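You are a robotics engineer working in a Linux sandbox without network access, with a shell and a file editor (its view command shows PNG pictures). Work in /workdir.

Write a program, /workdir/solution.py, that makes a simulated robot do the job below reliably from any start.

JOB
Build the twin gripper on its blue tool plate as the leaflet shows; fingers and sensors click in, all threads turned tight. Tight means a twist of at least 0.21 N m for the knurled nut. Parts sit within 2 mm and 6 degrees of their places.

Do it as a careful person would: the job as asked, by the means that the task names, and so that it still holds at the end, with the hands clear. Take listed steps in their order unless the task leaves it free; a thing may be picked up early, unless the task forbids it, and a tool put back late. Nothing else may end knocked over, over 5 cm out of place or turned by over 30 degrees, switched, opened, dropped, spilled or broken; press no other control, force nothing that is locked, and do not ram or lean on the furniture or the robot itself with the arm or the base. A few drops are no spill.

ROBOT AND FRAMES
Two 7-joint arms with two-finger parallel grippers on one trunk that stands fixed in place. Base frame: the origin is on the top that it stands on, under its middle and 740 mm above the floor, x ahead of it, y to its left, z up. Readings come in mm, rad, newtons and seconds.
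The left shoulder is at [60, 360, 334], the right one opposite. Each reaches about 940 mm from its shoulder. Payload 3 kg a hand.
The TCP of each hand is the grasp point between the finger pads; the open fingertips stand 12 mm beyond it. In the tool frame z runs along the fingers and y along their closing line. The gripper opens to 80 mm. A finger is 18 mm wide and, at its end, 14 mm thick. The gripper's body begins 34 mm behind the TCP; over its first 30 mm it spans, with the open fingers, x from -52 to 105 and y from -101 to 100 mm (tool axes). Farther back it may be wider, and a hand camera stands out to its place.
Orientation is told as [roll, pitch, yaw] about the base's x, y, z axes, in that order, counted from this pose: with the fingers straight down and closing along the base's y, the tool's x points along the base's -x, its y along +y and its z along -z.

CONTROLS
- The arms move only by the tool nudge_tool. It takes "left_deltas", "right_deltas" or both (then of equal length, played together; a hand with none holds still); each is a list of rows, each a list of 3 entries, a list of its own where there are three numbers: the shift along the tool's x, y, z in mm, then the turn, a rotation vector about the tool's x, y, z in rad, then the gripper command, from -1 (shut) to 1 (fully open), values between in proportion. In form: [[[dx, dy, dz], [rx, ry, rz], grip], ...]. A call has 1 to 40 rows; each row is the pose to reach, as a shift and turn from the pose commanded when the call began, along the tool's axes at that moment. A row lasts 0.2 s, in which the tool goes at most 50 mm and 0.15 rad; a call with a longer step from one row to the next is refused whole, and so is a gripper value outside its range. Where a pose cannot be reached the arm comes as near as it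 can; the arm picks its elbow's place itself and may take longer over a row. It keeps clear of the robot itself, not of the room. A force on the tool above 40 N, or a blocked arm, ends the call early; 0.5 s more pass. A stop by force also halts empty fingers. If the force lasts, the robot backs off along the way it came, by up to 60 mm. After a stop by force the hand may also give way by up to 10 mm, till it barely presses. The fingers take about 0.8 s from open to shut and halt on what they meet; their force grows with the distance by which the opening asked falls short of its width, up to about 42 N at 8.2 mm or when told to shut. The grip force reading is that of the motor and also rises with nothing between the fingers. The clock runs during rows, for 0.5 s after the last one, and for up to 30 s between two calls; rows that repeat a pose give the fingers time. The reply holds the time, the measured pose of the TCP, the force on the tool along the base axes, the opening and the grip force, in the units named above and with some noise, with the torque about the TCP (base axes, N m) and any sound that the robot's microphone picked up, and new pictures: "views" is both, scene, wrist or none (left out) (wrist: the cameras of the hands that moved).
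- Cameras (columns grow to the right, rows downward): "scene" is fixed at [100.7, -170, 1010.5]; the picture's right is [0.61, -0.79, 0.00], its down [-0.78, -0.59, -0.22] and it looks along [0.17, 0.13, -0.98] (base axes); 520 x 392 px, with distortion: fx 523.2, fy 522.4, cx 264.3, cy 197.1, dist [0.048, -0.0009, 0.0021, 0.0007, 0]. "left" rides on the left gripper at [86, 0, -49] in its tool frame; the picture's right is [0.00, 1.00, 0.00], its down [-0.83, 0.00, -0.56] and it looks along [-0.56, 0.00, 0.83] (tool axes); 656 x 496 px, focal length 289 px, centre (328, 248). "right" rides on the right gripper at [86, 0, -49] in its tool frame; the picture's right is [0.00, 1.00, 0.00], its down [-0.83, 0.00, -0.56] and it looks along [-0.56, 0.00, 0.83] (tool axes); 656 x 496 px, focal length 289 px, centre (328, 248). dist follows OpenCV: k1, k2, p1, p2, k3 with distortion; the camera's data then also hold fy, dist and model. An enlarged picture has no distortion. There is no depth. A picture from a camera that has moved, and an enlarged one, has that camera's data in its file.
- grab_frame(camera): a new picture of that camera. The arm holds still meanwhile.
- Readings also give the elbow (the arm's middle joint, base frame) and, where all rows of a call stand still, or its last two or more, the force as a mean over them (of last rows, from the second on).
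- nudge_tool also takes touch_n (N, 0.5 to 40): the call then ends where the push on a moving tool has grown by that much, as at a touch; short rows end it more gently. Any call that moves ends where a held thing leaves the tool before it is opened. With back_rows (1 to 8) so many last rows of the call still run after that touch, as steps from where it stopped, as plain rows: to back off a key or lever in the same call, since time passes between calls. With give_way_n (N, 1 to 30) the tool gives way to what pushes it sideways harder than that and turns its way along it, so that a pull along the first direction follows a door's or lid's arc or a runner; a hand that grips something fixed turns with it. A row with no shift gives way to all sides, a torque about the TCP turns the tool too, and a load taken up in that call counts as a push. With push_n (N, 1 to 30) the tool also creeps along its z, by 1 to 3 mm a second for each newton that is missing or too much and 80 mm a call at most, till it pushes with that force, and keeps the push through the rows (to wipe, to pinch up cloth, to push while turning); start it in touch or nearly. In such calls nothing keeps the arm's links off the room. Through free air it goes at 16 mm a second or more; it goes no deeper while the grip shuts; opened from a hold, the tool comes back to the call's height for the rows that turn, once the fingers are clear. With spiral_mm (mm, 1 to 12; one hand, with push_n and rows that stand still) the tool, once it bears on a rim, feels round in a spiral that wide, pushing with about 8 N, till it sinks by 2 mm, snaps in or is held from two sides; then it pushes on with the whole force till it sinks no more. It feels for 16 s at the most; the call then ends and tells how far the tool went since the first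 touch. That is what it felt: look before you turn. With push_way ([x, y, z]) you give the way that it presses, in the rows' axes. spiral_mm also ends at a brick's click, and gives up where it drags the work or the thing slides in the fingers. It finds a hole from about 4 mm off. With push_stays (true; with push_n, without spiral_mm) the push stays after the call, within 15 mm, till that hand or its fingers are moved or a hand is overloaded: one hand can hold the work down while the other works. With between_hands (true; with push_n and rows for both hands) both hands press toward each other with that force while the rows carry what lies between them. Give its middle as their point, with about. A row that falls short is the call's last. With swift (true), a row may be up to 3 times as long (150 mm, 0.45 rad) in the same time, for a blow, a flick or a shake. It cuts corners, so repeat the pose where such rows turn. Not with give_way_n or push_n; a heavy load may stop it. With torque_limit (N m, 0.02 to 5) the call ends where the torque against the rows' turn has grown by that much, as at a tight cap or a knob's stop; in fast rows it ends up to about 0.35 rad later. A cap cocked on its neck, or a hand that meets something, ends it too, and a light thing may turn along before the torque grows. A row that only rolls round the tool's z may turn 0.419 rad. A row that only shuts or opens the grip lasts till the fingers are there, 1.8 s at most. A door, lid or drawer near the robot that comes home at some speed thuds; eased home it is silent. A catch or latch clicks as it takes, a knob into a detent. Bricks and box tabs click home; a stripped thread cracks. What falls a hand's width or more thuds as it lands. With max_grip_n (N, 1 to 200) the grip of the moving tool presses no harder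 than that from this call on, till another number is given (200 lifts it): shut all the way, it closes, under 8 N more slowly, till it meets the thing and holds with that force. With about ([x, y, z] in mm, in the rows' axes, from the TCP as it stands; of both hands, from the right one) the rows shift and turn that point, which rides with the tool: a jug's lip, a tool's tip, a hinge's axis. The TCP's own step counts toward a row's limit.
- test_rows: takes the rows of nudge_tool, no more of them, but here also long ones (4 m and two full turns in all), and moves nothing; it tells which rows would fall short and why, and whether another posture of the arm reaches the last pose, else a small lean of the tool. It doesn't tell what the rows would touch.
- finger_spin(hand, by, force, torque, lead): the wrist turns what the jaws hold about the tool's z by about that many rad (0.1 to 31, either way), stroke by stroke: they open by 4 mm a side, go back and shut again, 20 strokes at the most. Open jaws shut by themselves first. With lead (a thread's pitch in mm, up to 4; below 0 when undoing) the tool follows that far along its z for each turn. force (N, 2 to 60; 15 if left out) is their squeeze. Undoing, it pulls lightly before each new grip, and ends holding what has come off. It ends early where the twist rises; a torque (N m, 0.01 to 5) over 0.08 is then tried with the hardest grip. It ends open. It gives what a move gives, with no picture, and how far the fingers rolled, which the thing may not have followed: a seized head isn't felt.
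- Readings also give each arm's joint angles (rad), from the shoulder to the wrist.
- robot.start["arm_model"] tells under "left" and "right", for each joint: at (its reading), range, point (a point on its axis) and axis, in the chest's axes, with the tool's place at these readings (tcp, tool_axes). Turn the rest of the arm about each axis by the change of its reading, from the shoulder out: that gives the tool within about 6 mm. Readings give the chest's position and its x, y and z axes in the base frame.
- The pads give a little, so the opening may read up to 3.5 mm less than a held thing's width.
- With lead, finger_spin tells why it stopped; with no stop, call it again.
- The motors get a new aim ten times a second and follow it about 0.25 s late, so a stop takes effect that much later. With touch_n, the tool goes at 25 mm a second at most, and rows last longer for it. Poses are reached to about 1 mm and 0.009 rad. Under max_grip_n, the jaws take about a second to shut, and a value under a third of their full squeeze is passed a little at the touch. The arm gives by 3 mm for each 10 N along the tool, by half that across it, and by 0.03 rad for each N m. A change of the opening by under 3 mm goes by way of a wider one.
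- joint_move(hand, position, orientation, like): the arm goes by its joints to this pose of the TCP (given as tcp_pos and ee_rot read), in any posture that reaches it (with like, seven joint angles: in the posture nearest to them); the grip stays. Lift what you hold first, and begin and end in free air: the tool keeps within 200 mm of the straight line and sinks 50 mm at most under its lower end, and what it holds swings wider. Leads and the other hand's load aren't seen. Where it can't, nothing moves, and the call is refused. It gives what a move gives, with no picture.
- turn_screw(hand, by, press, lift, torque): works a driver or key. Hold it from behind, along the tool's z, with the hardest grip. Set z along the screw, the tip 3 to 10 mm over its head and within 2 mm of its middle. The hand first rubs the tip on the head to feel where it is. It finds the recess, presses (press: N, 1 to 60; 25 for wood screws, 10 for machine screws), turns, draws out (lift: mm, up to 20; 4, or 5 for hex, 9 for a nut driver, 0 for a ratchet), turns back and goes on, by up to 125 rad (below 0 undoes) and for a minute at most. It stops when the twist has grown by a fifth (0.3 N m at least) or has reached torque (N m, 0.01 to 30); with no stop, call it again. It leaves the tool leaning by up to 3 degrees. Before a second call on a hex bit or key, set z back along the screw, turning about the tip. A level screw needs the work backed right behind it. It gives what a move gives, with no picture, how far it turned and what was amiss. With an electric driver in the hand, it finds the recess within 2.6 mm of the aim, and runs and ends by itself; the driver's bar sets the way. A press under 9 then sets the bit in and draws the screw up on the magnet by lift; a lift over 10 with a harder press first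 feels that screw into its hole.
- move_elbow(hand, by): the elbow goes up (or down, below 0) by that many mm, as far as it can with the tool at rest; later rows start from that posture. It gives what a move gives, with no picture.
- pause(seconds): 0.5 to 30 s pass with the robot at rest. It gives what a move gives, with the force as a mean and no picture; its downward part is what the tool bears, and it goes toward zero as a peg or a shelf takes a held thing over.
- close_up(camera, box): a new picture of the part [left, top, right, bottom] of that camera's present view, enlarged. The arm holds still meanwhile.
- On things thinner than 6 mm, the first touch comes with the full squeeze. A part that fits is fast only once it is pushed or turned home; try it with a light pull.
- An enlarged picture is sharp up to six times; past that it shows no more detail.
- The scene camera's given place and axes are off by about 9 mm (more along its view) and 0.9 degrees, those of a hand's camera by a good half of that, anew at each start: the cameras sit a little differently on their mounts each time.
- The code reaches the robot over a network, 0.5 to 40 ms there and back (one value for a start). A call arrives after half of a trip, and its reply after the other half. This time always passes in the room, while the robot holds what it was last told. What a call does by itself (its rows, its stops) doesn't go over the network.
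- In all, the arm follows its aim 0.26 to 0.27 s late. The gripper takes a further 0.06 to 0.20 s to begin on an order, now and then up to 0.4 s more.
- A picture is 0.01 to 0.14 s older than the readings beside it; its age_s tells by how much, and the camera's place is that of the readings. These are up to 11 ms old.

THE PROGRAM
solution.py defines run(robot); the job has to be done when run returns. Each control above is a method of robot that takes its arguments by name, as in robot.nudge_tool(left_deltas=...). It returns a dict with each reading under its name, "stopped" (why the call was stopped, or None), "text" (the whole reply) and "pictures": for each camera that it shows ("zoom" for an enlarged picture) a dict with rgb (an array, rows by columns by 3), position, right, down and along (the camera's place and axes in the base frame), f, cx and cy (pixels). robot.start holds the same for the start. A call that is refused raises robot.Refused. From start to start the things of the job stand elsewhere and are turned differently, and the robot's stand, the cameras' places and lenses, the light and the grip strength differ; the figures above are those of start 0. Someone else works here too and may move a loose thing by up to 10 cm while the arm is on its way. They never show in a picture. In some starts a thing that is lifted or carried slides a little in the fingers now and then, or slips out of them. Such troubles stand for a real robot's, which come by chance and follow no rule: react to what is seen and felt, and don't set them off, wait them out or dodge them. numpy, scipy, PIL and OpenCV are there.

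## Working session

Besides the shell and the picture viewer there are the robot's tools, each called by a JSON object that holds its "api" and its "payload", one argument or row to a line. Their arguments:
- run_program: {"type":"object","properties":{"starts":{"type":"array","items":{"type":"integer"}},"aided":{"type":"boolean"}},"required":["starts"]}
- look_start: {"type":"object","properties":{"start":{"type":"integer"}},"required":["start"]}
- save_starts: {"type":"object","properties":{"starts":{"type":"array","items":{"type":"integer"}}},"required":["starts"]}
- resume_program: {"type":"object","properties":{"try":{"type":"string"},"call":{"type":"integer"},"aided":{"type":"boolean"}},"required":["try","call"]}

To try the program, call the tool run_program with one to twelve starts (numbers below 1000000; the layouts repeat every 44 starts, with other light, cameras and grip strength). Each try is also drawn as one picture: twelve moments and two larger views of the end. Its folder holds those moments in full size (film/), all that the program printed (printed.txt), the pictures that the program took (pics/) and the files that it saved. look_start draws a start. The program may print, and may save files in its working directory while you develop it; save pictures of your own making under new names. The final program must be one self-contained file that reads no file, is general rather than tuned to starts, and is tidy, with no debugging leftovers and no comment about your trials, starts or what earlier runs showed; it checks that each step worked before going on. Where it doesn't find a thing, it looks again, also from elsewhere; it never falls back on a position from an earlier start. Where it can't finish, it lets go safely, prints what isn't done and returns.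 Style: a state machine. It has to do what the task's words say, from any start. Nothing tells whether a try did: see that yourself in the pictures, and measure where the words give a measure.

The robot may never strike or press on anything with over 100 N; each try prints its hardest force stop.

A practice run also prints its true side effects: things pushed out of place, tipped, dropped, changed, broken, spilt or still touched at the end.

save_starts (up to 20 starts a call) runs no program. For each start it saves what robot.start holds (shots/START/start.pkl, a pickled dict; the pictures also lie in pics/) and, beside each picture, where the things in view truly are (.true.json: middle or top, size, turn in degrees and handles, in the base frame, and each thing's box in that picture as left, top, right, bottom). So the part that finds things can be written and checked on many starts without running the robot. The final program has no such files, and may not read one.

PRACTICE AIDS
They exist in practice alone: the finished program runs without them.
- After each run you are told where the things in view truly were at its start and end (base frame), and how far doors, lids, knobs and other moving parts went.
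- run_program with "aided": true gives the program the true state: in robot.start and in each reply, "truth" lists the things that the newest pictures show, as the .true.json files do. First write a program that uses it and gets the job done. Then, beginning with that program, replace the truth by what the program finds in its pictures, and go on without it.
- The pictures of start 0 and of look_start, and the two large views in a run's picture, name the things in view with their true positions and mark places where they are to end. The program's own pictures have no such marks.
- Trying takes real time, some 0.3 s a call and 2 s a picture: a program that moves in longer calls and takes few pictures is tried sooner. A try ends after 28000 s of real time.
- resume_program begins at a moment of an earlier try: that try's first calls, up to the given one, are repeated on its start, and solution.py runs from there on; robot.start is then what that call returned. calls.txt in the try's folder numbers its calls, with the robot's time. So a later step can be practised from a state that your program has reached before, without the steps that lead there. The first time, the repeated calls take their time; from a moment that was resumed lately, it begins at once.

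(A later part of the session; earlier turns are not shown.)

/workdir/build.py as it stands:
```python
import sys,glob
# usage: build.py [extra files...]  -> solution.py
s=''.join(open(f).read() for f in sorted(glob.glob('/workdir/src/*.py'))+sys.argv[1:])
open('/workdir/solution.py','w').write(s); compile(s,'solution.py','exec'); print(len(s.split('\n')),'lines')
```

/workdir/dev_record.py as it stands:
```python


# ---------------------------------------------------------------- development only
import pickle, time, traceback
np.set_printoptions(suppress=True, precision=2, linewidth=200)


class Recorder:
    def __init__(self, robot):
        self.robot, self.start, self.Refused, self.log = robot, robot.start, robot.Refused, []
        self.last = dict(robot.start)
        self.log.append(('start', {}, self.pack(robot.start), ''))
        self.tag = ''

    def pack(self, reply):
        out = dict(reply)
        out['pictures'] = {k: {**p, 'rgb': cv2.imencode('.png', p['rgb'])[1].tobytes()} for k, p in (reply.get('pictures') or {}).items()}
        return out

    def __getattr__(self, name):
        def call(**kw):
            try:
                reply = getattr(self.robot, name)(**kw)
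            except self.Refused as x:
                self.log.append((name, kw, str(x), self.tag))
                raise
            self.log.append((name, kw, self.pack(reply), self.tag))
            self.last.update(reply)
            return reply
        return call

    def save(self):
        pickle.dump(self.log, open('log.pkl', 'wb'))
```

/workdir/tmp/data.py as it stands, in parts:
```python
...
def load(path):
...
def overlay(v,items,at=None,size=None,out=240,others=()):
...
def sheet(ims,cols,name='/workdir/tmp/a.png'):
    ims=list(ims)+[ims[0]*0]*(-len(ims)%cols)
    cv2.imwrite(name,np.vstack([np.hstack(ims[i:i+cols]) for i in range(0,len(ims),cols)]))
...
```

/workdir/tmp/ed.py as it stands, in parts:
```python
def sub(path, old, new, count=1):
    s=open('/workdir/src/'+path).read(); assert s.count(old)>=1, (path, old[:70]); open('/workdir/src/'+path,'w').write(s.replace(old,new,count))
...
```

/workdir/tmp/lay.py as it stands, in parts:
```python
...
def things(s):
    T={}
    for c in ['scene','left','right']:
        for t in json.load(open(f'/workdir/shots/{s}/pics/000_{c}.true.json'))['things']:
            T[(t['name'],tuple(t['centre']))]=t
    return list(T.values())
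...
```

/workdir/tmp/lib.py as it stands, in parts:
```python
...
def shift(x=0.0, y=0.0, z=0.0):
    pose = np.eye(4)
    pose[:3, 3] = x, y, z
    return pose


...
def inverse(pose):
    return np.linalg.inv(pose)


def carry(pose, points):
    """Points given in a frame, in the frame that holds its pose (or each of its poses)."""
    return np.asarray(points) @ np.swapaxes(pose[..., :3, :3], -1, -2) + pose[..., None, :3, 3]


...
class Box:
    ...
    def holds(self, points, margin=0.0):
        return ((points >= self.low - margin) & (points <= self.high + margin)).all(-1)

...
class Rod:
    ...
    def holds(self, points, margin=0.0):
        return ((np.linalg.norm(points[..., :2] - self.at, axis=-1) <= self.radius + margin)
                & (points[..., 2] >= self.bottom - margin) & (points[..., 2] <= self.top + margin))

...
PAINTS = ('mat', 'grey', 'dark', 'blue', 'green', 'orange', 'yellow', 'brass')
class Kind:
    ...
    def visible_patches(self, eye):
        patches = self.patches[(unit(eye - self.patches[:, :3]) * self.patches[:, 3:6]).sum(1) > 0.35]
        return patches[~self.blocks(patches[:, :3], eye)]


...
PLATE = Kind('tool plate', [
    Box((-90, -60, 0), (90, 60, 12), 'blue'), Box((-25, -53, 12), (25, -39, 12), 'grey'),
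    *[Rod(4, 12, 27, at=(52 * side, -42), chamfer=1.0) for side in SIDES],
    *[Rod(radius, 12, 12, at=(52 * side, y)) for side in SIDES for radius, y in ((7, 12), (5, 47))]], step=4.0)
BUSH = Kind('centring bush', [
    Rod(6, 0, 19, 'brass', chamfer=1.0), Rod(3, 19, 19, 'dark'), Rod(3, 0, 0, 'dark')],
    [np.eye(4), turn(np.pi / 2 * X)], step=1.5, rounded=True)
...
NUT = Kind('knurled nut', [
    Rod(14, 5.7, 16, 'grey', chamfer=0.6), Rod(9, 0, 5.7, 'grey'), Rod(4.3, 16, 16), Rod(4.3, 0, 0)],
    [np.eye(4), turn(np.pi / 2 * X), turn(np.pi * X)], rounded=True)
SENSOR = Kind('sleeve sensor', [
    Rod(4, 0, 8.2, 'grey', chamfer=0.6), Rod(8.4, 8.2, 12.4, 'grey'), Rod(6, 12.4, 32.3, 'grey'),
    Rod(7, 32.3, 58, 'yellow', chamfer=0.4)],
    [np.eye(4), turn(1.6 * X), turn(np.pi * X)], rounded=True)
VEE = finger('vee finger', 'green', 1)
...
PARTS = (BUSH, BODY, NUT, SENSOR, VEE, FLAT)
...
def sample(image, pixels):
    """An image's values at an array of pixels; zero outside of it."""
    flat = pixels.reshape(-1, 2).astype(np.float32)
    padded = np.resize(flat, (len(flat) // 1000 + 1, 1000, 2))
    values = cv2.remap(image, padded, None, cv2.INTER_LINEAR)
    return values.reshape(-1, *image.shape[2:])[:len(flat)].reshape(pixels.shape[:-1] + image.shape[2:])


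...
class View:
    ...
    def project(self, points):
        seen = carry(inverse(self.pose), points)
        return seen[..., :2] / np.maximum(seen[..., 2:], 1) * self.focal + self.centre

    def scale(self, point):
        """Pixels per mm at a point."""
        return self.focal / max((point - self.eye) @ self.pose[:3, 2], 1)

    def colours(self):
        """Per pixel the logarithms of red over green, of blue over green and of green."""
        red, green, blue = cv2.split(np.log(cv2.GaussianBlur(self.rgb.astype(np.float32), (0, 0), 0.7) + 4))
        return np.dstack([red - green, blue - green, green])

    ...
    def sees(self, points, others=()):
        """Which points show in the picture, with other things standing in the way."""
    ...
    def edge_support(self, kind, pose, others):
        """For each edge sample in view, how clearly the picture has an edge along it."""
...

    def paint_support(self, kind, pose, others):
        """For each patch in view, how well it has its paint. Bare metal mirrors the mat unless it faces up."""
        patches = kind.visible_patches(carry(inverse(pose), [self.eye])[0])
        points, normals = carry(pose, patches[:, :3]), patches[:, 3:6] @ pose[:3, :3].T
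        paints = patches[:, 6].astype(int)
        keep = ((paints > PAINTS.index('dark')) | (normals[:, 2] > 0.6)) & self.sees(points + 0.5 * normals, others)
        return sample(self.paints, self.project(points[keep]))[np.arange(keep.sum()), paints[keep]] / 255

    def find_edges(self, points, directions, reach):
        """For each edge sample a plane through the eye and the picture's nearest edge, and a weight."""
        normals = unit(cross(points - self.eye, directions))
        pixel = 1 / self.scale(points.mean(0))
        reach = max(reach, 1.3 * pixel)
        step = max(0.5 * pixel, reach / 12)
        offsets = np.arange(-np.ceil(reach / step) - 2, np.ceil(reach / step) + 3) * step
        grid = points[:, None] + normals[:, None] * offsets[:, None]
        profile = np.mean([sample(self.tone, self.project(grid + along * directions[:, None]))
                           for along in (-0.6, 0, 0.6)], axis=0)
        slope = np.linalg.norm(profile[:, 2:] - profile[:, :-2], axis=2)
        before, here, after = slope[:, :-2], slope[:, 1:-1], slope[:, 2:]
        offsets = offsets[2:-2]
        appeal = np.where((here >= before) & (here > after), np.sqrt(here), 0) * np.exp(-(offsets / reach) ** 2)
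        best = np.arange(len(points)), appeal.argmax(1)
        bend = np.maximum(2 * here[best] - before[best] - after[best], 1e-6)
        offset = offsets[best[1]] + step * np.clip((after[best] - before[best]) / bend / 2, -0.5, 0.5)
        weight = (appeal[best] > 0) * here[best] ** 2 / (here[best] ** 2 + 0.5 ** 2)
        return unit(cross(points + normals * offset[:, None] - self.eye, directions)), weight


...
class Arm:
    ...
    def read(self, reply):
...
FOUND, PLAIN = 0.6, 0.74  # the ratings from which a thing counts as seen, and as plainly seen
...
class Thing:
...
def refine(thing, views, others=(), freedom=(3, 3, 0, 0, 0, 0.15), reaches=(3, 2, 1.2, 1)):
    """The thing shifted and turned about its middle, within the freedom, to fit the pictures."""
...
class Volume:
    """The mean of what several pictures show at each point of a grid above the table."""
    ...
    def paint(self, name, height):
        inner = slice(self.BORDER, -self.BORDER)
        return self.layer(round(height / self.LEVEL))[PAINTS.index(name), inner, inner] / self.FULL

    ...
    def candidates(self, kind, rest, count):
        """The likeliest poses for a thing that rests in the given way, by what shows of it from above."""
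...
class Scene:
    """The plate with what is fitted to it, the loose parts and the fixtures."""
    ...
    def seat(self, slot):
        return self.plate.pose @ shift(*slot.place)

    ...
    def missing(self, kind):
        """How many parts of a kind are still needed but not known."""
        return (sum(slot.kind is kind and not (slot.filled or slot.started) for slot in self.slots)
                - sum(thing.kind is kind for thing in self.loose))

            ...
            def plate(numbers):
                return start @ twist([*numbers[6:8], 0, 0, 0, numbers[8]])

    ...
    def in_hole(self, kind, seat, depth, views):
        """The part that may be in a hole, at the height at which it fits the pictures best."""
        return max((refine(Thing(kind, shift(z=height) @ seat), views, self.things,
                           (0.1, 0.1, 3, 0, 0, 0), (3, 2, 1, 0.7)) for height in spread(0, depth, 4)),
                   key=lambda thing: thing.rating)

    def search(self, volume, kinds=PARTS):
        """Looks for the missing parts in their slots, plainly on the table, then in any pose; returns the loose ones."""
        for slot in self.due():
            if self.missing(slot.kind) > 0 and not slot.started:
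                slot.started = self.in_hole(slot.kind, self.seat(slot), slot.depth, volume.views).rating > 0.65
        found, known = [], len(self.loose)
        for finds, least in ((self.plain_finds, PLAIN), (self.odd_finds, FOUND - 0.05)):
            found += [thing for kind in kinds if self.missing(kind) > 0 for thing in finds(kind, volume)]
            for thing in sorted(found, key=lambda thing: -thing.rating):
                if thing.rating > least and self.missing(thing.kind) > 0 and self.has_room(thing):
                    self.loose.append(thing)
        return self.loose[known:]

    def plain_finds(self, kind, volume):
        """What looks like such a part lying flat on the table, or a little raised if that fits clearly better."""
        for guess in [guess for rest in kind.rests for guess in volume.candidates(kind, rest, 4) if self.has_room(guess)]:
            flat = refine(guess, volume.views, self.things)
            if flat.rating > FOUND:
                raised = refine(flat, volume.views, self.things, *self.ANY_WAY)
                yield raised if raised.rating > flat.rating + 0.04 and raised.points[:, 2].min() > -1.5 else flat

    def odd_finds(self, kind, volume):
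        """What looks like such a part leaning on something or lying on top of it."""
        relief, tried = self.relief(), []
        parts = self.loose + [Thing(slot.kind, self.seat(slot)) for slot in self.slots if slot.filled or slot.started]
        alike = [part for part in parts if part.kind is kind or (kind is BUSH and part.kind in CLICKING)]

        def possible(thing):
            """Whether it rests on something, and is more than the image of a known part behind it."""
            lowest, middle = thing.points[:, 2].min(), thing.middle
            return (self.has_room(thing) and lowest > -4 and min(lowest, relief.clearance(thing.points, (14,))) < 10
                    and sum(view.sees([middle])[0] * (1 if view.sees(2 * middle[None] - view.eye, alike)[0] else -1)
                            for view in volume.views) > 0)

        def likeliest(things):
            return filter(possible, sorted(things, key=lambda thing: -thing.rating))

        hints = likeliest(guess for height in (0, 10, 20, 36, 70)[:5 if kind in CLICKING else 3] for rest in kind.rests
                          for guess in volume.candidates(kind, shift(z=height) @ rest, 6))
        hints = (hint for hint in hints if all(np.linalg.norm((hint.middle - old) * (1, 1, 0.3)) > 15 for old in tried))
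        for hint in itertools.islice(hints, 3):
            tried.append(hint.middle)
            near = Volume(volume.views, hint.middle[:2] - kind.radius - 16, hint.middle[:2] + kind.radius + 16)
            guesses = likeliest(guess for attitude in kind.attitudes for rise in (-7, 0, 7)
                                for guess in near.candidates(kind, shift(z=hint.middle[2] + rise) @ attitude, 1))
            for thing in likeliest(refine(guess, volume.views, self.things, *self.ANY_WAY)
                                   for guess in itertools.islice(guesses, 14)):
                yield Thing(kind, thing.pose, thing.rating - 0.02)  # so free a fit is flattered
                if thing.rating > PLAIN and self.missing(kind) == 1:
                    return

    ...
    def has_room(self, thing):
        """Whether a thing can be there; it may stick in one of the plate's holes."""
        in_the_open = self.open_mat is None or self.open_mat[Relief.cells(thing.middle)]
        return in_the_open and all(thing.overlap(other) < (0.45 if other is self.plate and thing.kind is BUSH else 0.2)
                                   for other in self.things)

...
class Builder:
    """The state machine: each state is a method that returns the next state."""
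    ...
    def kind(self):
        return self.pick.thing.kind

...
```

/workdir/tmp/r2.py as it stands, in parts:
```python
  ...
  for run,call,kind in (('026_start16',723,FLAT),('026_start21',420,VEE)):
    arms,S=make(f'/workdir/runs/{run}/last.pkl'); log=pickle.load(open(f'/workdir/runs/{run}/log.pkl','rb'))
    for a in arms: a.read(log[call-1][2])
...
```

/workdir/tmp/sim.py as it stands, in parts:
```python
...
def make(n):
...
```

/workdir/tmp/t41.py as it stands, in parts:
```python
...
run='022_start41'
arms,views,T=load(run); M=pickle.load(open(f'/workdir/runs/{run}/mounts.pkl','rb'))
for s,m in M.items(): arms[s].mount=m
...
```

View /workdir/tmp/a1.png

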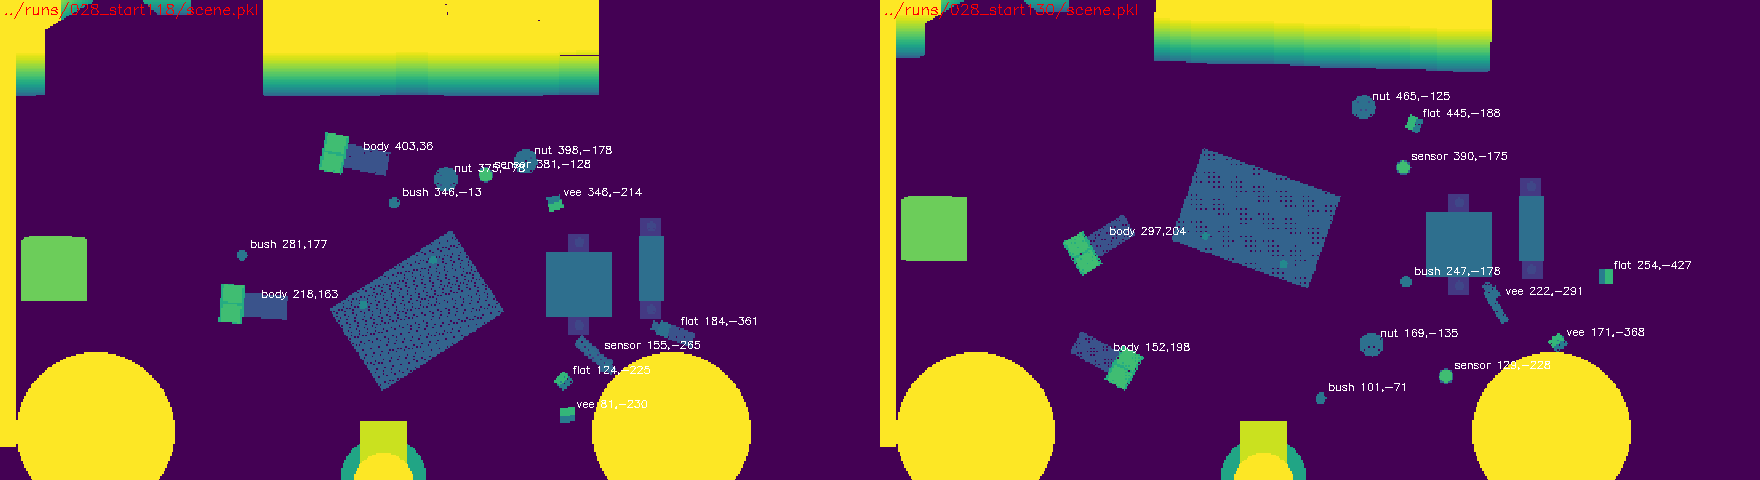

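View /workdir/runs/028_start130/film.png

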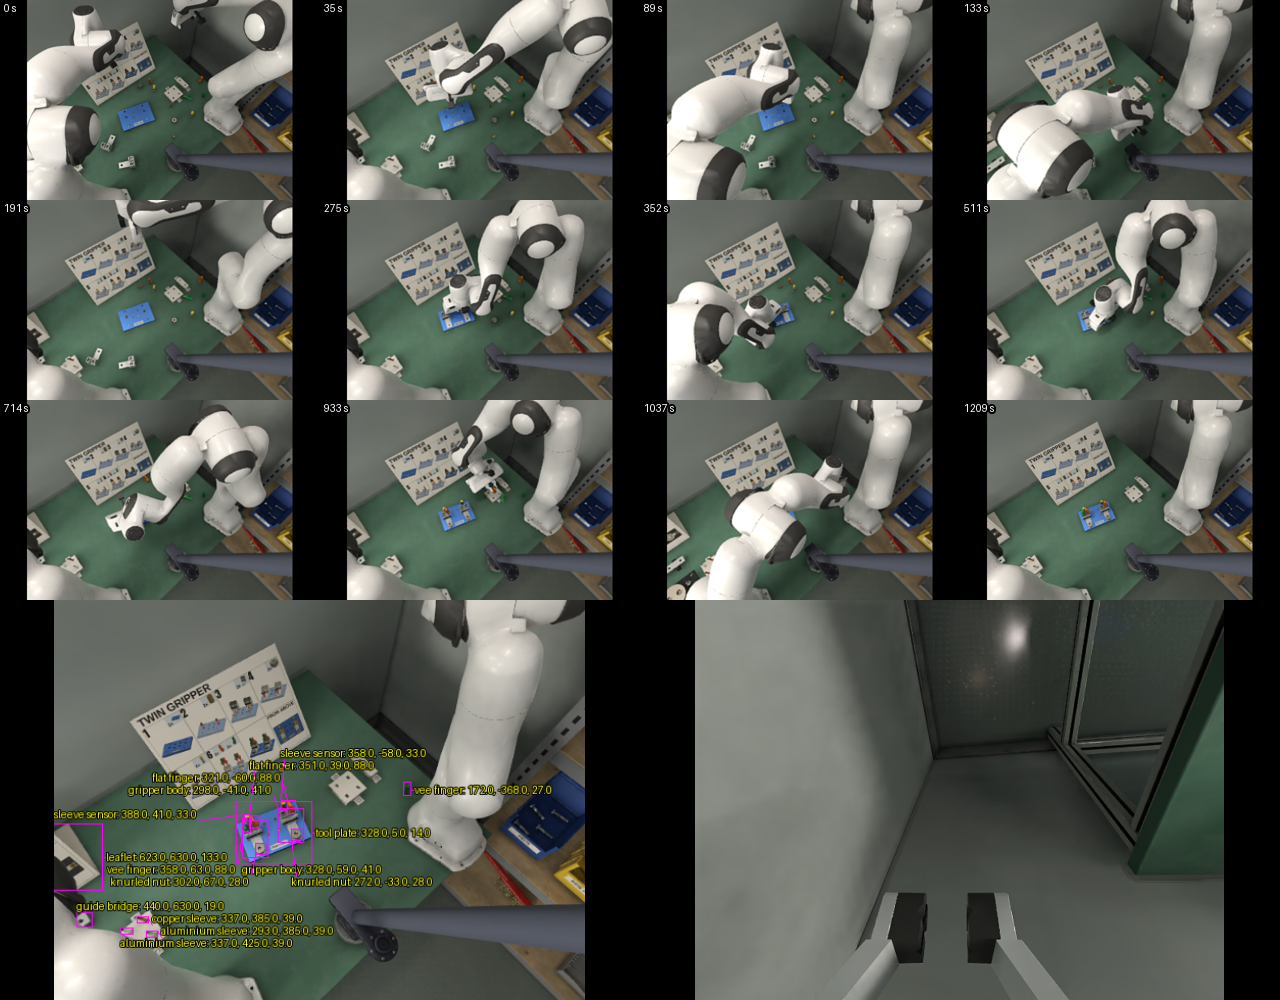

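```bash
cd /workdir/tmp; grep -E "PLAN|!!|LOST|stock|== find" ../runs/028_start129/log.txt | cut -c1-170 | tail -22; cat > t50.py <<'E'
from data import *
from sim import make
run='028_start129'
arms,views,truth=load(run); M=pickle.load(open(f'/workdir/runs/{run}/mounts.pkl','rb'))
for a in arms.values(): a.mount=M[a.side]
_,S=make(f'/workdir/runs/{run}/last.pkl')
V=[v for v in views if v.tag=='find']; print([(v.n,v.arm.side[0]) for v in V])
pose=shift(208,-98,12)
ims=[]
for v in V[:16]:
    t=refine(Thing(BUSH,pose),[v],S.things)
    e=v.edge_support(BUSH,t.pose,S.things); p=v.paint_support(BUSH,t.pose,S.things)
    print(v.n,round(v.scale(t.middle),2),len(e),e.mean().round(2) if len(e) else None,len(p),p.mean().round(2) if len(p) else None)
    ims.append(overlay(v,[],at=[208,-98,20],size=80,out=200))
sheet(ims,8)
E
python t50.py
```

```text
   stock plate0.92 nut0.90 nut0.86 sensor0.85 sensor0.83 body0.83 vee0.83 body0.82 vee0.80 flat0.75 flat0.90 stand0.92 stand0.84 missing ['centring bush']
== find call 122 t=238 real=428 cpu=60
   stock plate0.92 nut0.90 nut0.86 sensor0.85 sensor0.83 body0.83 vee0.83 body0.82 vee0.80 flat0.75 flat0.90 stand0.92 stand0.84 missing ['centring bush']
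== find call 146 t=278 real=482 cpu=69
   stock plate0.92 nut0.90 nut0.86 sensor0.85 sensor0.83 body0.83 vee0.83 body0.82 vee0.80 flat0.75 flat0.90 stand0.92 stand0.84 missing ['centring bush']
== find call 171 t=316 real=528 cpu=77
   stock plate0.92 nut0.90 nut0.86 sensor0.85 sensor0.83 body0.83 vee0.83 body0.82 vee0.80 flat0.75 flat0.90 stand0.92 stand0.84 missing ['centring bush']
== find call 196 t=355 real=566 cpu=86
   stock plate0.92 nut0.90 nut0.86 sensor0.85 sensor0.83 body0.83 vee0.83 body0.82 vee0.80 flat0.75 flat0.90 stand0.92 stand0.84 missing ['centring bush']
== find call 220 t=394 real=600 cpu=94
   stock plate0.92 nut0.90 nut0.86 sensor0.85 sensor0.83 body0.83 vee0.83 body0.82 vee0.80 flat0.75 flat0.90 stand0.92 stand0.84 missing ['centring bush']
   !! not done: the centring bush on the right
   !! not done: the gripper body on the left
   !! not done: the gripper body on the right
   !! not done: the knurled nut on the left
   !! not done: the knurled nut on the right
   !! not done: the sleeve sensor on the left
   !! not done: the sleeve sensor on the right
   !! not done: the vee finger on the left
   !! not done: the vee finger on the right
   !! not done: the flat finger on the left
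   !! not done: the flat finger on the right
[(93, 'l'), (95, 'l'), (97, 'l'), (102, 'r'), (104, 'r'), (106, 'r'), (108, 'r'), (113, 'l'), (115, 'l'), (117, 'l'), (119, 'l'), (121, 'l'), (126, 'r'), (128, 'r'), (130, 'r'), (132, 'r'), (137, 'l'), (139, 'l'), (141, 'l'), (143, 'l'), (145, 'l'), (151, 'r'), (153, 'r'), (155, 'r'), (157, 'r'), (162, 'l'), (164, 'l'), (166, 'l'), (168, 'l'), (170, 'l'), (176, 'r'), (178, 'r'), (180, 'r'), (182, 'r'), (187, 'l'), (189, 'l'), (191, 'l'), (193, 'l'), (195, 'l'), (200, 'r'), (202, 'r'), (204, 'r'), (206, 'r'), (211, 'l'), (213, 'l'), (215, 'l'), (217, 'l'), (219, 'l')]
93 1.03 63 0.74 59 0.33
95 1.0 74 0.69 23 0.61
97 1.03 74 0.83 59 0.34
102 0.84 52 0.78 23 0.2
104 0.84 75 0.78 59 0.28
106 0.84 74 0.84 68 0.26
108 0.85 74 0.84 50 0.23
113 0.84 74 0.78 59 0.34
115 0.84 0 None 0 None
117 0.83 0 None 0 None
119 0.83 74 0.81 59 0.3
121 0.84 75 0.83 44 0.38
126 0.85 0 None 0 None
128 0.84 75 0.78 59 0.3
130 0.85 0 None 0 None
132 0.84 74 0.84 59 0.19
```

View /workdir/tmp/a.png

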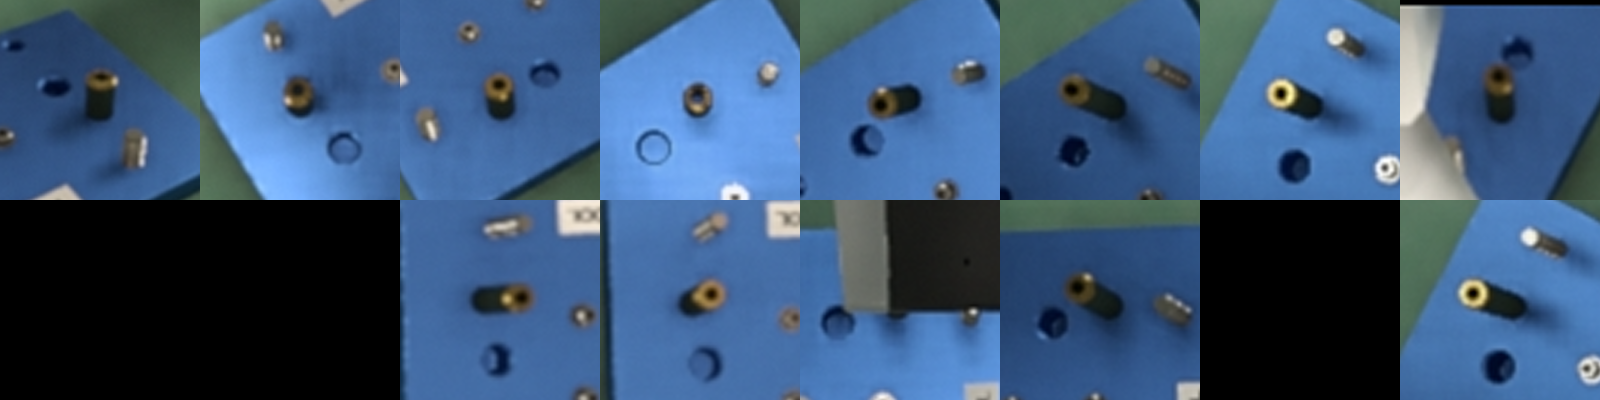

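```bash
cd /workdir/tmp; grep -n -A14 "w53" ../runs/028_start118/log.txt | cut -c1-200; cat seq.py | cut -c1-220
```

```text
389:   PLAN left flat finger at [ 184. -364.    8.] up0.0 lean 90 w53 open 77 m0.01 q[ 0.9  1.2  0.7  1.1 -0.1  1.2 -1.9] -> [353. 101.] m0.79 stroke 0 cpu 46
390-== approach call 443 t=881 real=1318 cpu=229
391-== grip call 447 t=914 real=1347 cpu=229
392-   LOST flat finger [ 185. -361.    8.] true [175.0, -373.0, 8.0] tilt 90
393-   !! grip: the fingers did not get the flat finger
394-== recover call 450 t=920 real=1353 cpu=229
395-== choose call 453 t=923 real=1356 cpu=229
396-== find call 453 t=923 real=1356 cpu=229
397-      seated flat finger dz -0.67 r=0.00 true [61.0, 114.0] yaw 124.0 off 105
398-   stock plate0.91 vee0.86 flat0.71 stand0.91 stand0.91 missing []
399-== confirm call 464 t=942 real=1393 cpu=247
400-      seated flat finger dz 0.00 r=0.00 true [61.0, 114.0] yaw 124.0 off 105
401-   stock plate0.91 vee0.86 flat0.87 stand0.91 stand0.91 missing []
402-== confirm call 470 t=964 real=1413 cpu=248
403-== choose call 470 t=964 real=1413 cpu=248
import pickle,sys,numpy as np
np.set_printoptions(suppress=True,precision=2,linewidth=200)
log=pickle.load(open(f'/workdir/runs/{sys.argv[1]}/log.pkl','rb')); a,b=int(sys.argv[2]),int(sys.argv[3])
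for i,(n,kw,r,tag) in enumerate(log):
    if not a<=i<=b: continue
    side=kw.get('hand') or kw.get('camera') or ('left' if 'left_deltas' in kw else 'right')
    if isinstance(r,dict) and 'left_joint angles' in r:
        tail=[l[:150] for l in r['text'].split('chest axes')[-1].split('\n')[1:]]
        print(i,tag,n,side,'pos',np.array(r[side+'_tcp_pos']).round(),'q',np.array(r[side+'_joint angles']),'F',np.array(r[side+'_force']).round(),f"w{r[side+'_grip_width']:.0f}",*tail)
    elif isinstance(r,str): print(i,tag,n,side,'REFUSED',np.array(kw.get('position',0)).round(),np.array(kw.get('like',0)))
    else: print(i,tag,n,side)
```

```bash
cd /workdir/tmp; python seq.py 028_start118 443 452 | cut -c1-220; cat > t51.py <<'E'
from data import *
run='028_start118'
arms,views,truth=load(run)
V=[v for v in views if 440<v.n<470]
sheet([cv2.resize(v.rgb[::-1,::-1,::-1],None,fx=.7,fy=.7) for v in V[:8]],4); print([v.n for v in V])
E
python t51.py
```

```text
443 approach nudge_tool left pos [163.   2. 165.] q [1.14 0.22 0.07 2.26 0.15 1.44 0.15] F [ 1. -0. -0.] w77
444 approach joint_move left pos [ 362. -292.  180.] q [ 0.81  0.7   0.36  1.5  -0.01  0.94 -1.21] F [-0. -0. -0.] w77
445 approach joint_move left pos [ 191. -366.   93.] q [ 0.91  1.15  0.64  1.08 -0.1   1.22 -1.91] F [-1. -0.  0.] w77
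446 approach grab_frame left
447 grip nudge_tool left pos [ 192. -363.   68.] q [ 0.92  1.2   0.63  1.04 -0.12  1.23 -1.95] F [ 0. -1.  0.] w77
448 grip nudge_tool left pos [ 192. -363.   19.] q [ 0.95  1.3   0.61  0.97 -0.13  1.2  -1.97] F [-0.  0. -0.] w77
449 grip nudge_tool left pos [ 192. -363.   19.] q [ 0.95  1.3   0.61  0.97 -0.14  1.2  -1.98] F [ 0. -0. -0.] w22
450 recover pause right pos [ 433. -736.  260.] q [ 0.69  0.19 -1.49  2.25  0.17  0.85 -0.78] F [-0.  0. -1.] w21
451 recover nudge_tool left pos [ 192. -363.   19.] q [ 0.95  1.3   0.61  0.97 -0.14  1.2  -1.98] F [0. 0. 0.] w32
452 recover nudge_tool left pos [ 191. -363.  100.] q [ 0.91  1.15  0.65  1.06 -0.11  1.26 -1.93] F [-0. -0.  0.] w32
[442, 446, 459, 461, 463, 465, 467, 469]
```

View /workdir/tmp/a.png

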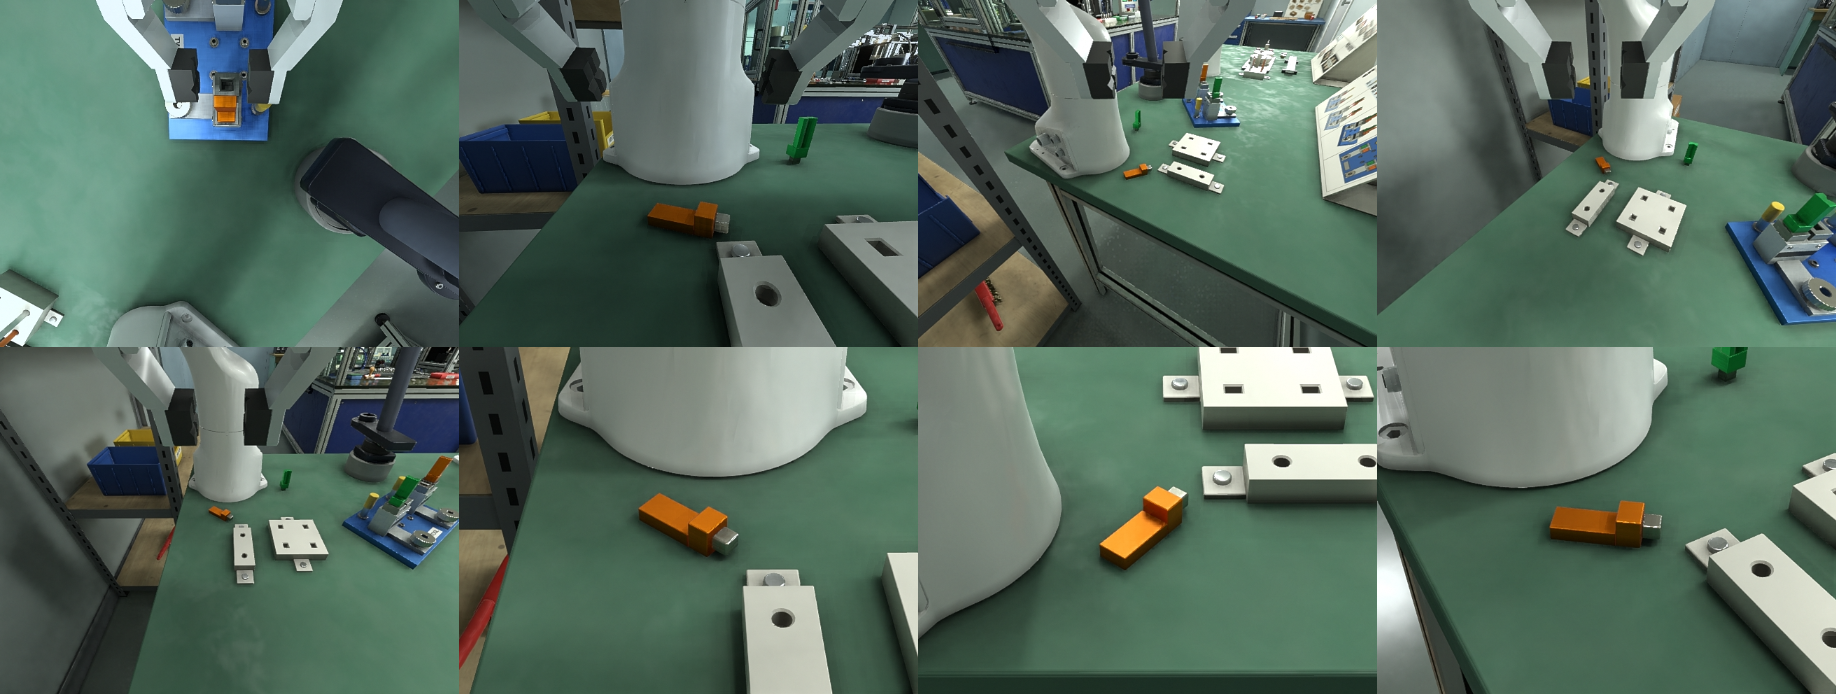

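```bash
cd /workdir/tmp; cat lay.py | head -20; cat > t52.py <<'E'
from lay import *
import numpy as np
names=('centring bush','gripper body','knurled nut','sleeve sensor','vee finger','flat finger')
for s in range(44):
    out=[]
    for t in things(s):
        if t['name'] in names:
            c=np.array(t['centre']); r=np.hypot(c[0]-60,abs(c[1])-360); m=np.hypot(c[0],c[1])
            if r<165 or m<130: out.append(f"{t['name'].split()[-1 if 'finger' not in t['name'] else 0]}({c[0]:.0f},{c[1]:.0f}) r{r:.0f} m{m:.0f} t{t['tilt']:.0f}")
    if out: print(s,'; '.join(out))
E
python t52.py; ls scenes
```

```text
import json,glob
def things(s):
    T={}
    for c in ['scene','left','right']:
        for t in json.load(open(f'/workdir/shots/{s}/pics/000_{c}.true.json'))['things']:
            T[(t['name'],tuple(t['centre']))]=t
    return list(T.values())
if __name__=='__main__':
  import collections
  R=collections.defaultdict(list)
  for s in range(46):
    T=things(s)
    cnt=collections.Counter(t['name'] for t in T)
    p=[t for t in T if t['name']=='tool plate']
    l=[t for t in T if t['name']=='leaflet']
    odd=[(t['name'],t['centre'],t['size'],t['yaw'],t['tilt']) for t in T if t['tilt']!=0 or (t['foot_top_z'][0]!=0 and 'sleeve'!=t['name'][-6:])]
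    print(s,[(q['centre'][:2],q['yaw']) for q in p],[(q['centre'][:2],q['yaw']) for q in l],sum(v for k,v in cnt.items() if k in('centring bush','gripper body','knurled nut','vee finger','flat finger','sleeve sensor')),odd)
    for t in T: R[t['name']].append(t['centre'])
  import numpy as np
  for k,v in R.items(): print(k,len(v),np.min(v,0),np.max(v,0))
0 flat(124,-11) r355 m124 t0; sensor(196,-305) r147 m363 t0
2 nut(104,-19) r344 m106 t0
4 body(111,-23) r341 m113 t0
5 vee(137,-253) r132 m288 t0
6 flat(102,-69) r294 m123 t0
7 body(204,324) r148 m383 t0
11 nut(164,282) r130 m326 t0
12 flat(137,-233) r149 m270 t0
14 flat(115,-220) r150 m248 t0
15 sensor(171,-329) r115 m371 t0; flat(178,-274) r146 m327 t0
16 sensor(219,-328) r162 m394 t92
17 flat(177,-380) r119 m419 t0
18 vee(181,-289) r140 m341 t0; sensor(105,-231) r137 m254 t0
21 sensor(143,-222) r161 m264 t92
23 flat(201,-420) r153 m466 t0
24 vee(154,-232) r159 m278 t0
25 flat(160,-444) r131 m472 t0
26 sensor(133,-231) r148 m267 t0
30 vee(82,-231) r131 m245 t0; flat(124,-225) r149 m257 t0; sensor(156,-265) r135 m308 t92; flat(184,-361) r124 m405 t90
31 bush(161,248) r151 m296 t0
34 sensor(113,-229) r141 m255 t0
37 sensor(146,-229) r157 m272 t0
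38 sensor(203,-386) r145 m436 t0; nut(114,208) r161 m237 t0; vee(77,-201) r160 m215 t90; flat(124,-210) r163 m244 t0
39 flat(193,-315) r140 m369 t0
42 vee(172,-368) r112 m406 t0; sensor(130,-228) r149 m262 t0
43 vee(207,-362) r147 m417 t0
0.pkl
1.pkl
12.pkl
13.pkl
14.pkl
16.pkl
19.pkl
2.pkl
21.pkl
24.pkl
26.pkl
3.pkl
30.pkl
38.pkl
4.pkl
40.pkl
41.pkl
42.pkl
43.pkl
5.pkl
6.pkl
7.pkl
7b.pkl
```

```bash
cd /workdir/tmp; python -c "
from lay import *
for t in things(15): print(t['name'],t['centre'],t['size'],t['yaw'],t['tilt'])
"; cat ../exp27.py | head -30; cat mkscene.py | cut -c1-200
```

```text
tool plate [309.0, 22.0, 14.0] [180.0, 120.0, 27.0] 178.0 0
centring bush [273.0, -100.0, 10.0] [12.0, 12.0, 19.0] 39.0 0
gripper body [391.0, 208.0, 29.0] [46.0, 82.0, 58.0] 144.0 0
centring bush [221.0, -164.0, 10.0] [12.0, 12.0, 19.0] -135.0 0
gripper body [121.0, 117.0, 29.0] [46.0, 82.0, 58.0] -93.0 0
knurled nut [246.0, 143.0, 8.0] [28.0, 28.0, 16.0] -105.0 0
vee finger [429.0, 110.0, 27.0] [16.0, 16.0, 53.0] -107.0 0
flat finger [368.0, -204.0, 27.0] [16.0, 16.0, 53.0] -18.0 0
sleeve sensor [171.0, -329.0, 29.0] [17.0, 17.0, 58.0] 178.0 0
knurled nut [364.0, 296.0, 8.0] [28.0, 28.0, 16.0] 149.0 0
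vee finger [230.0, -127.0, 27.0] [16.0, 16.0, 53.0] 50.0 0
flat finger [178.0, -274.0, 27.0] [16.0, 16.0, 53.0] 10.0 0
sleeve sensor [109.0, -156.0, 29.0] [17.0, 17.0, 58.0] -140.0 0
leaflet [611.0, -43.0, 133.0] [420.0, 193.0, 265.0] -92.0 0
copper sleeve [337.0, 385.0, 39.0] [8.0, 8.0, 65.0] 90.0 0
aluminium sleeve [337.0, 425.0, 39.0] [8.0, 8.0, 65.0] 90.0 0


def choose(self):
    sc, P = self.scene, self.planner
    if self.held is not None:
        self.place = P.place_for(self.arm, self.pick, None, self.held); return self.deliver if self.place else self.give_up
    self.moves += 1; self.tries = 0
    if self.moves > 9: return self.finish
    stand = [s for s in sc.stands if s.kind is FINGER_STAND][0]
    rng = np.random.default_rng(self.moves + int(abs(stand.pose[0, 3]) * 10))
    for _ in range(30):
        lean = rng.choice([0, 15, 30, 45, 68, 68, 75]); best = None
        things = sorted([t for t in sc.loose if t.kind in FINGERS and t.pose[2, 2] > 0.9], key=lambda t: distance(t.pose, stand.pose))
        thing = things[0]; relief = sc.relief(thing)
        picks = P.picks(thing, relief, [g for g in grasps(thing.kind) if abs(np.degrees(g.lean) - lean) < 2 and g.merit > 0.55 and g.width < 20])
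        for pick in picks[:4]:
            for place in P.set_downs(pick.arm, pick.grasp, thing.kind, thing.kind.rests[0], relief, []):
                if place.holder and place.merit > 0.5 and pick.merit > 0.02:
                    self.pick, self.place = pick, place
                    return self.approach
    return self.finish
Builder.choose = choose
from data import *
import gc,os
os.makedirs('scenes',exist_ok=True)
for path in (sys.argv[1:] or SETS):
    arms,views,T=load(path); t0=time.time(); S=Scene()
    vs=[v for v in views if v.tag=='survey']; rough=S.rough_plate(vs)
    ok={a:S.calibrate(a,[v for v in views if v.arm is a and v.tag!='park'],rough) for a in arms.values() if not ('19' in path and a.side=='left')}
    vs=[v for v in vs if ok.get(v.arm)]
    V=Volume(vs,*S.AREA); S.find_stands(V); S.search(V); S.map_fixtures(V)
    n=int(path.split('start')[1])%44
    print(path,len(S.loose),[round(t.rating,2) for t in S.loose if t.rating<.76],round(time.time()-t0))
    pickle.dump(dict(start={k:v for k,v in arms['left'].robot.start.items() if k!='pictures'},things=[(t.kind.name,t.pose) for t in S.things],heights=S.fixtures.heights,open_mat=S.open_mat),open(f'sce
```

```bash
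cd /workdir/tmp; cat ed.py; cat > e60.py <<'E'
from ed import *
sub('c_vision','''        """For each patch in view, how well it has its paint. Bare metal mirrors the mat unless it faces up."""
''','''        """For each patch in view, how well it has its paint. Metal mirrors the ground unless it faces up."""
''')
sub('c_vision','''        keep = ((paints > PAINTS.index('dark')) | (normals[:, 2] > 0.6)) & self.sees(points + 0.5 * normals, others)
''','''        on_mat = carry(pose, [kind.middle])[0, 2] < 11  # there brass keeps its hue
        mirroring = np.isin(paints, [PAINTS.index(paint) for paint in ('grey', 'dark', 'brass')[:3 - on_mat]])
        keep = (~mirroring | (normals[:, 2] > 0.6)) & self.sees(points + 0.5 * normals, others)
''')
sub('g_scene','''        for finds, least in ((self.plain_finds, PLAIN), (self.odd_finds, FOUND - 0.05)):
''','''        for finds, least in ((self.plain_finds, PLAIN), (self.finds_on_plate, PLAIN), (self.odd_finds, FOUND - 0.05)):
''')
sub('g_scene','''    def plain_finds(self, kind, volume):
        """What looks like such a part lying flat on the table, or a little raised if that fits clearly better."""
        for guess in [guess for rest in kind.rests for guess in volume.candidates(kind, rest, 4) if self.has_room(guess)]:
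            flat = refine(guess, volume.views, self.things)
''','''    def plain_finds(self, kind, volume, level=0.0):
        """What looks like such a part lying flat at a level, or a little raised if that fits clearly better."""
        guesses = [guess for rest in kind.rests for guess in volume.candidates(kind, shift(z=level) @ rest, 4)]
        for guess in filter(self.has_room, guesses):
            flat = refine(guess, volume.views, self.things)
''')
sub('g_scene','''    def odd_finds(self, kind, volume):
''','''    def finds_on_plate(self, kind, volume):
        middle, to_plate = self.plate.pose[:2, 3], inverse(self.plate.pose)
        return [thing for thing in self.plain_finds(kind, Volume(volume.views, middle - 110, middle + 110), 12)
                if PLATE.holds(carry(to_plate, [thing.middle * (1, 1, 0)]), 1)[0]]

    def odd_finds(self, kind, volume):
''')
E
python e60.py; cat > t53.py <<'E'
from data import *
from sim import make
run='028_start129'
arms,views,truth=load(run); M=pickle.load(open(f'/workdir/runs/{run}/mounts.pkl','rb'))
for a in arms.values(): a.mount=M[a.side]
V=[v for v in views if v.tag=='find']
for vs,lo,hi in ((V[:3],(0,-340),(450,140)),(V[3:12],)+Scene.AREA):
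    _,S=make(f'/workdir/runs/{run}/last.pkl'); t0=time.time()
    print([(t.kind.name,t.middle,t.rating) for t in S.search(Volume(vs,lo,hi))],time.time()-t0)
    print([(t.middle,round(t.rating,2)) for k in (BUSH,NUT,SENSOR,VEE) for t in S.finds_on_plate(k,Volume(vs,lo,hi))])
E
python t53.py
```

```text
def sub(path, old, new, count=1):
    s=open('/workdir/src/'+path).read(); assert s.count(old)>=1, (path, old[:70]); open('/workdir/src/'+path,'w').write(s.replace(old,new,count))
def between(path, start, end, new):
    s=open('/workdir/src/'+path).read(); a=s.index(start); b=s.index(end,a) if end else len(s); open('/workdir/src/'+path,'w').write(s[:a]+new+s[b:])
[] 2.169997453689575Traceback (most recent call last):
  File "/workdir/tmp/e60.py", line 2, in <module>
    sub('c_vision','''        """For each patch in view, how well it has its paint. Bare metal mirrors the mat unless it faces up."""
    ~~~^^^^^^^^^^^^^^^^^^^^^^^^^^^^^^^^^^^^^^^^^^^^^^^^^^^^^^^^^^^^^^^^^^^^^^^^^^^^^^^^^^^^^^^^^^^^^^^^^^^^^^^^^^^^^^^^^^^^^^^^^^^^^^
    ''','''        """For each patch in view, how well it has its paint. Metal mirrors the ground unless it faces up."""
    ^^^^^^^^^^^^^^^^^^^^^^^^^^^^^^^^^^^^^^^^^^^^^^^^^^^^^^^^^^^^^^^^^^^^^^^^^^^^^^^^^^^^^^^^^^^^^^^^^^^^^^^^^^^^^^^^^^^^
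    ''')
    ^^^^
  File "/workdir/tmp/ed.py", line 2, in sub
    s=open('/workdir/src/'+path).read(); assert s.count(old)>=1, (path, old[:70]); open('/workdir/src/'+path,'w').write(s.replace(old,new,count))
      ~~~~^^^^^^^^^^^^^^^^^^^^^^
FileNotFoundError: [Errno 2] No such file or directory: '/workdir/src/c_vision'
Traceback (most recent call last):
  File "/workdir/tmp/t53.py", line 10, in <module>
    print([(t.middle,round(t.rating,2)) for k in (BUSH,NUT,SENSOR,VEE) for t in S.finds_on_plate(k,Volume(vs,lo,hi))])
                                                                                ^^^^^^^^^^^^^^^^
AttributeError: 'Scene' object has no attribute 'finds_on_plate'. Did you mean: 'find_plate'?
```

```bash
cd /workdir/tmp; cat > ed.py <<'E'
def _p(path): return '/workdir/src/'+path+('' if path.endswith('.py') else '.py')
def sub(path, old, new, count=1):
    s=open(_p(path)).read(); assert s.count(old)>=1, (path, old[:70]); open(_p(path),'w').write(s.replace(old,new,count))
def between(path, start, end, new):
    s=open(_p(path)).read(); a=s.index(start); b=s.index(end,a) if end else len(s); open(_p(path),'w').write(s[:a]+new+s[b:])
E
cp -r ../src ../tmp/src028; python e60.py; python t53.py
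```

```text
[('centring bush', array([207.84, -97.4 ,  21.5 ]), 0.6831492632855711)] 2.3858039379119873
[]
[('centring bush', array([207.29, -97.81,  21.5 ]), 0.6198884101941274)] 7.338207244873047
[]
```

```bash
cd /workdir/tmp; cat > t54.py <<'E'
from data import *
from sim import make
run='028_start129'
arms,views,truth=load(run); M=pickle.load(open(f'/workdir/runs/{run}/mounts.pkl','rb'))
for a in arms.values(): a.mount=M[a.side]
_,S=make(f'/workdir/runs/{run}/last.pkl')
V=[v for v in views if v.tag=='find']
pose=shift(207.8,-97.5,12)
print(BUSH.patches[BUSH.patches[:,5]>0.5][:,[0,1,2,6]].round(1).tolist())
for v in V[:14]:
    P=BUSH.visible_patches(carry(inverse(pose),[v.eye])[0]); pts=carry(pose,P[:,:3])
    if not v.sees(pts).any(): continue
    pa=sample(v.paints,v.project(pts))/255; col=sample(v.colours()-v.arm.mat_colour,v.project(pts))
    up=P[:,5]>0.5; br=P[:,6]==7
    print(v.n,'ring',(up&br).sum(),pa[up&br,7].mean().round(2),col[up&br].mean(0),'hole',(up&~br).sum(),pa[up&~br,2].mean().round(2),'side',(~up).sum(),pa[~up][:,[2,7]].mean(0) if (~up).any() else '',col[~up].mean(0) if (~up).any() else '')
E
python t54.py
```

```text
[[4.7, 0.0, 19.0, 7.0], [4.2, 2.2, 19.0, 7.0], [2.7, 3.9, 19.0, 7.0], [0.6, 4.7, 19.0, 7.0], [-1.7, 4.4, 19.0, 7.0], [-3.5, 3.1, 19.0, 7.0], [-4.6, 1.1, 19.0, 7.0], [-4.6, -1.1, 19.0, 7.0], [-3.5, -3.1, 19.0, 7.0], [-1.7, -4.4, 19.0, 7.0], [0.6, -4.7, 19.0, 7.0], [2.7, -3.9, 19.0, 7.0], [4.2, -2.2, 19.0, 7.0], [1.7, 0.0, 19.0, 2.0], [1.4, 1.0, 19.0, 2.0], [0.5, 1.6, 19.0, 2.0], [-0.5, 1.6, 19.0, 2.0], [-1.4, 1.0, 19.0, 2.0], [-1.7, 0.0, 19.0, 2.0], [-1.4, -1.0, 19.0, 2.0], [-0.5, -1.6, 19.0, 2.0], [0.5, -1.6, 19.0, 2.0], [1.4, -1.0, 19.0, 2.0]]
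93 ring 13 0.39 [ 0.32  0.08 -0.36] hole 10 0.95 side 36 [0.96 0.14] [-0.    0.21 -1.22]
95 ring 13 0.33 [ 0.31  0.12 -0.34] hole 10 0.97 side 0  
97 ring 13 0.42 [ 0.37  0.01 -0.24] hole 10 0.85 side 35 [0.88 0.14] [-0.01  0.31 -0.98]
102 ring 13 0.06 [0.23 0.31 0.19] hole 10 0.39 side 0  
104 ring 13 0.33 [ 0.32  0.12 -0.12] hole 10 0.79 side 36 [0.66 0.05] [-0.13  0.43 -0.72]
106 ring 13 0.36 [ 0.33  0.06 -0.22] hole 10 0.85 side 45 [0.81 0.06] [-0.07  0.34 -0.86]
108 ring 13 0.43 [0.31 0.02 0.64] hole 10 0.13 side 27 [0.84 0.17] [-0.09  0.27 -0.87]
113 ring 13 0.31 [ 0.35  0.09 -0.55] hole 10 0.97 side 36 [0.92 0.08] [-0.04  0.35 -1.11]
119 ring 13 0.27 [ 0.3   0.16 -0.29] hole 10 0.98 side 36 [0.84 0.11] [-0.01  0.33 -0.89]
121 ring 13 0.42 [ 0.4   0.02 -0.05] hole 10 0.52 side 20 [0.77 0.2 ] [ 0.04  0.31 -0.89]
128 ring 13 0.41 [ 0.34  0.03 -0.32] hole 10 0.94 side 36 [0.95 0.05] [-0.07  0.31 -0.99]
```

```bash
cd /workdir/tmp; cat > e61.py <<'E'
from ed import *
between('c_vision','    def paint_support(','    def find_edges(','''    def paint_support(self, kind, pose, others):
        """For each patch in view, how well it has its paint.

        Metal mirrors the ground unless it faces up: bare metal tells nothing then, and brass looks dark on the plate.
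        """
        patches = kind.visible_patches(carry(inverse(pose), [self.eye])[0])
        points, normals = carry(pose, patches[:, :3]), patches[:, 3:6] @ pose[:3, :3].T
        paints, facing_up = patches[:, 6].astype(int), normals[:, 2] > 0.6
        matches = sample(self.paints, self.project(points)) / 255
        darkened = (paints == PAINTS.index('brass')) & ~facing_up & (carry(pose, [kind.middle])[0, 2] > 11)
        support = np.maximum(matches[np.arange(len(paints)), paints], darkened * matches[:, PAINTS.index('dark')])
        return support[((paints > PAINTS.index('dark')) | facing_up) & self.sees(points + 0.5 * normals, others)]

''')
E
python e61.py; cat > t53.py <<'E'
from data import *
from sim import make
run='028_start129'
arms,views,truth=load(run); M=pickle.load(open(f'/workdir/runs/{run}/mounts.pkl','rb'))
for a in arms.values(): a.mount=M[a.side]
V=[v for v in views if v.tag=='find']
for vs,lo,hi in ((V[:3],(0,-340),(450,140)),(V[3:12],)+Scene.AREA):
    _,S=make(f'/workdir/runs/{run}/last.pkl'); t0=time.time()
    print([(k.name,t.middle,round(t.rating,2)) for k in PARTS for t in S.finds_on_plate(k,Volume(vs,lo,hi))],time.time()-t0)
    print([(round(S.in_hole(BUSH,S.seat(s),s.depth,vs).rating,2)) for s in S.slots[:2]])
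    print([(t.kind.name,t.middle,t.rating) for t in S.search(Volume(vs,lo,hi))],time.time()-t0)
    print([(t.middle,round(t.rating,2)) for t in S.odd_finds(BUSH,Volume(vs,lo,hi))])
E
python t53.py
```

```text
[('centring bush', array([207.84, -97.4 ,  21.5 ]), 0.77)] 2.013143539428711
[0.72, 0.26]
[('centring bush', array([207.84, -97.4 ,  21.5 ]), 0.772582612040883)] 2.8675127029418945
[(array([ 187.09, -208.19,   28.88]), 0.29), (array([ 187.08, -208.2 ,   28.86]), 0.28)]
[('centring bush', array([207.29, -97.81,  21.5 ]), 0.75)] 3.0320003032684326
[0.68, 0.27]
[('centring bush', array([207.29, -97.81,  21.5 ]), 0.748566970720213)] 5.769227743148804
[(array([438.35, 403.88,  17.93]), 0.24), (array([437.95, 404.3 ,  18.15]), 0.24), (array([417.54, 417.56,   7.75]), 0.23), (array([417.63, 416.43,   7.26]), 0.22), (array([417.63, 416.43,   7.26]), 0.22), (array([417.7 , 414.11,   9.87]), 0.15), (array([441.37, 399.69,  15.85]), 0.11), (array([441.37, 399.69,  15.85]), 0.11)]
```

```bash
cd /workdir; cat > exp_survey.py <<'E'


def choose(self):
    if any(self.scene.missing(k) > 0 for k in PARTS) and self.searches < 1: return self.find
    return None
Builder.choose = choose
E
python build.py dev_record.py dev_log.py exp_survey.py
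```

```text
2398 lines
```

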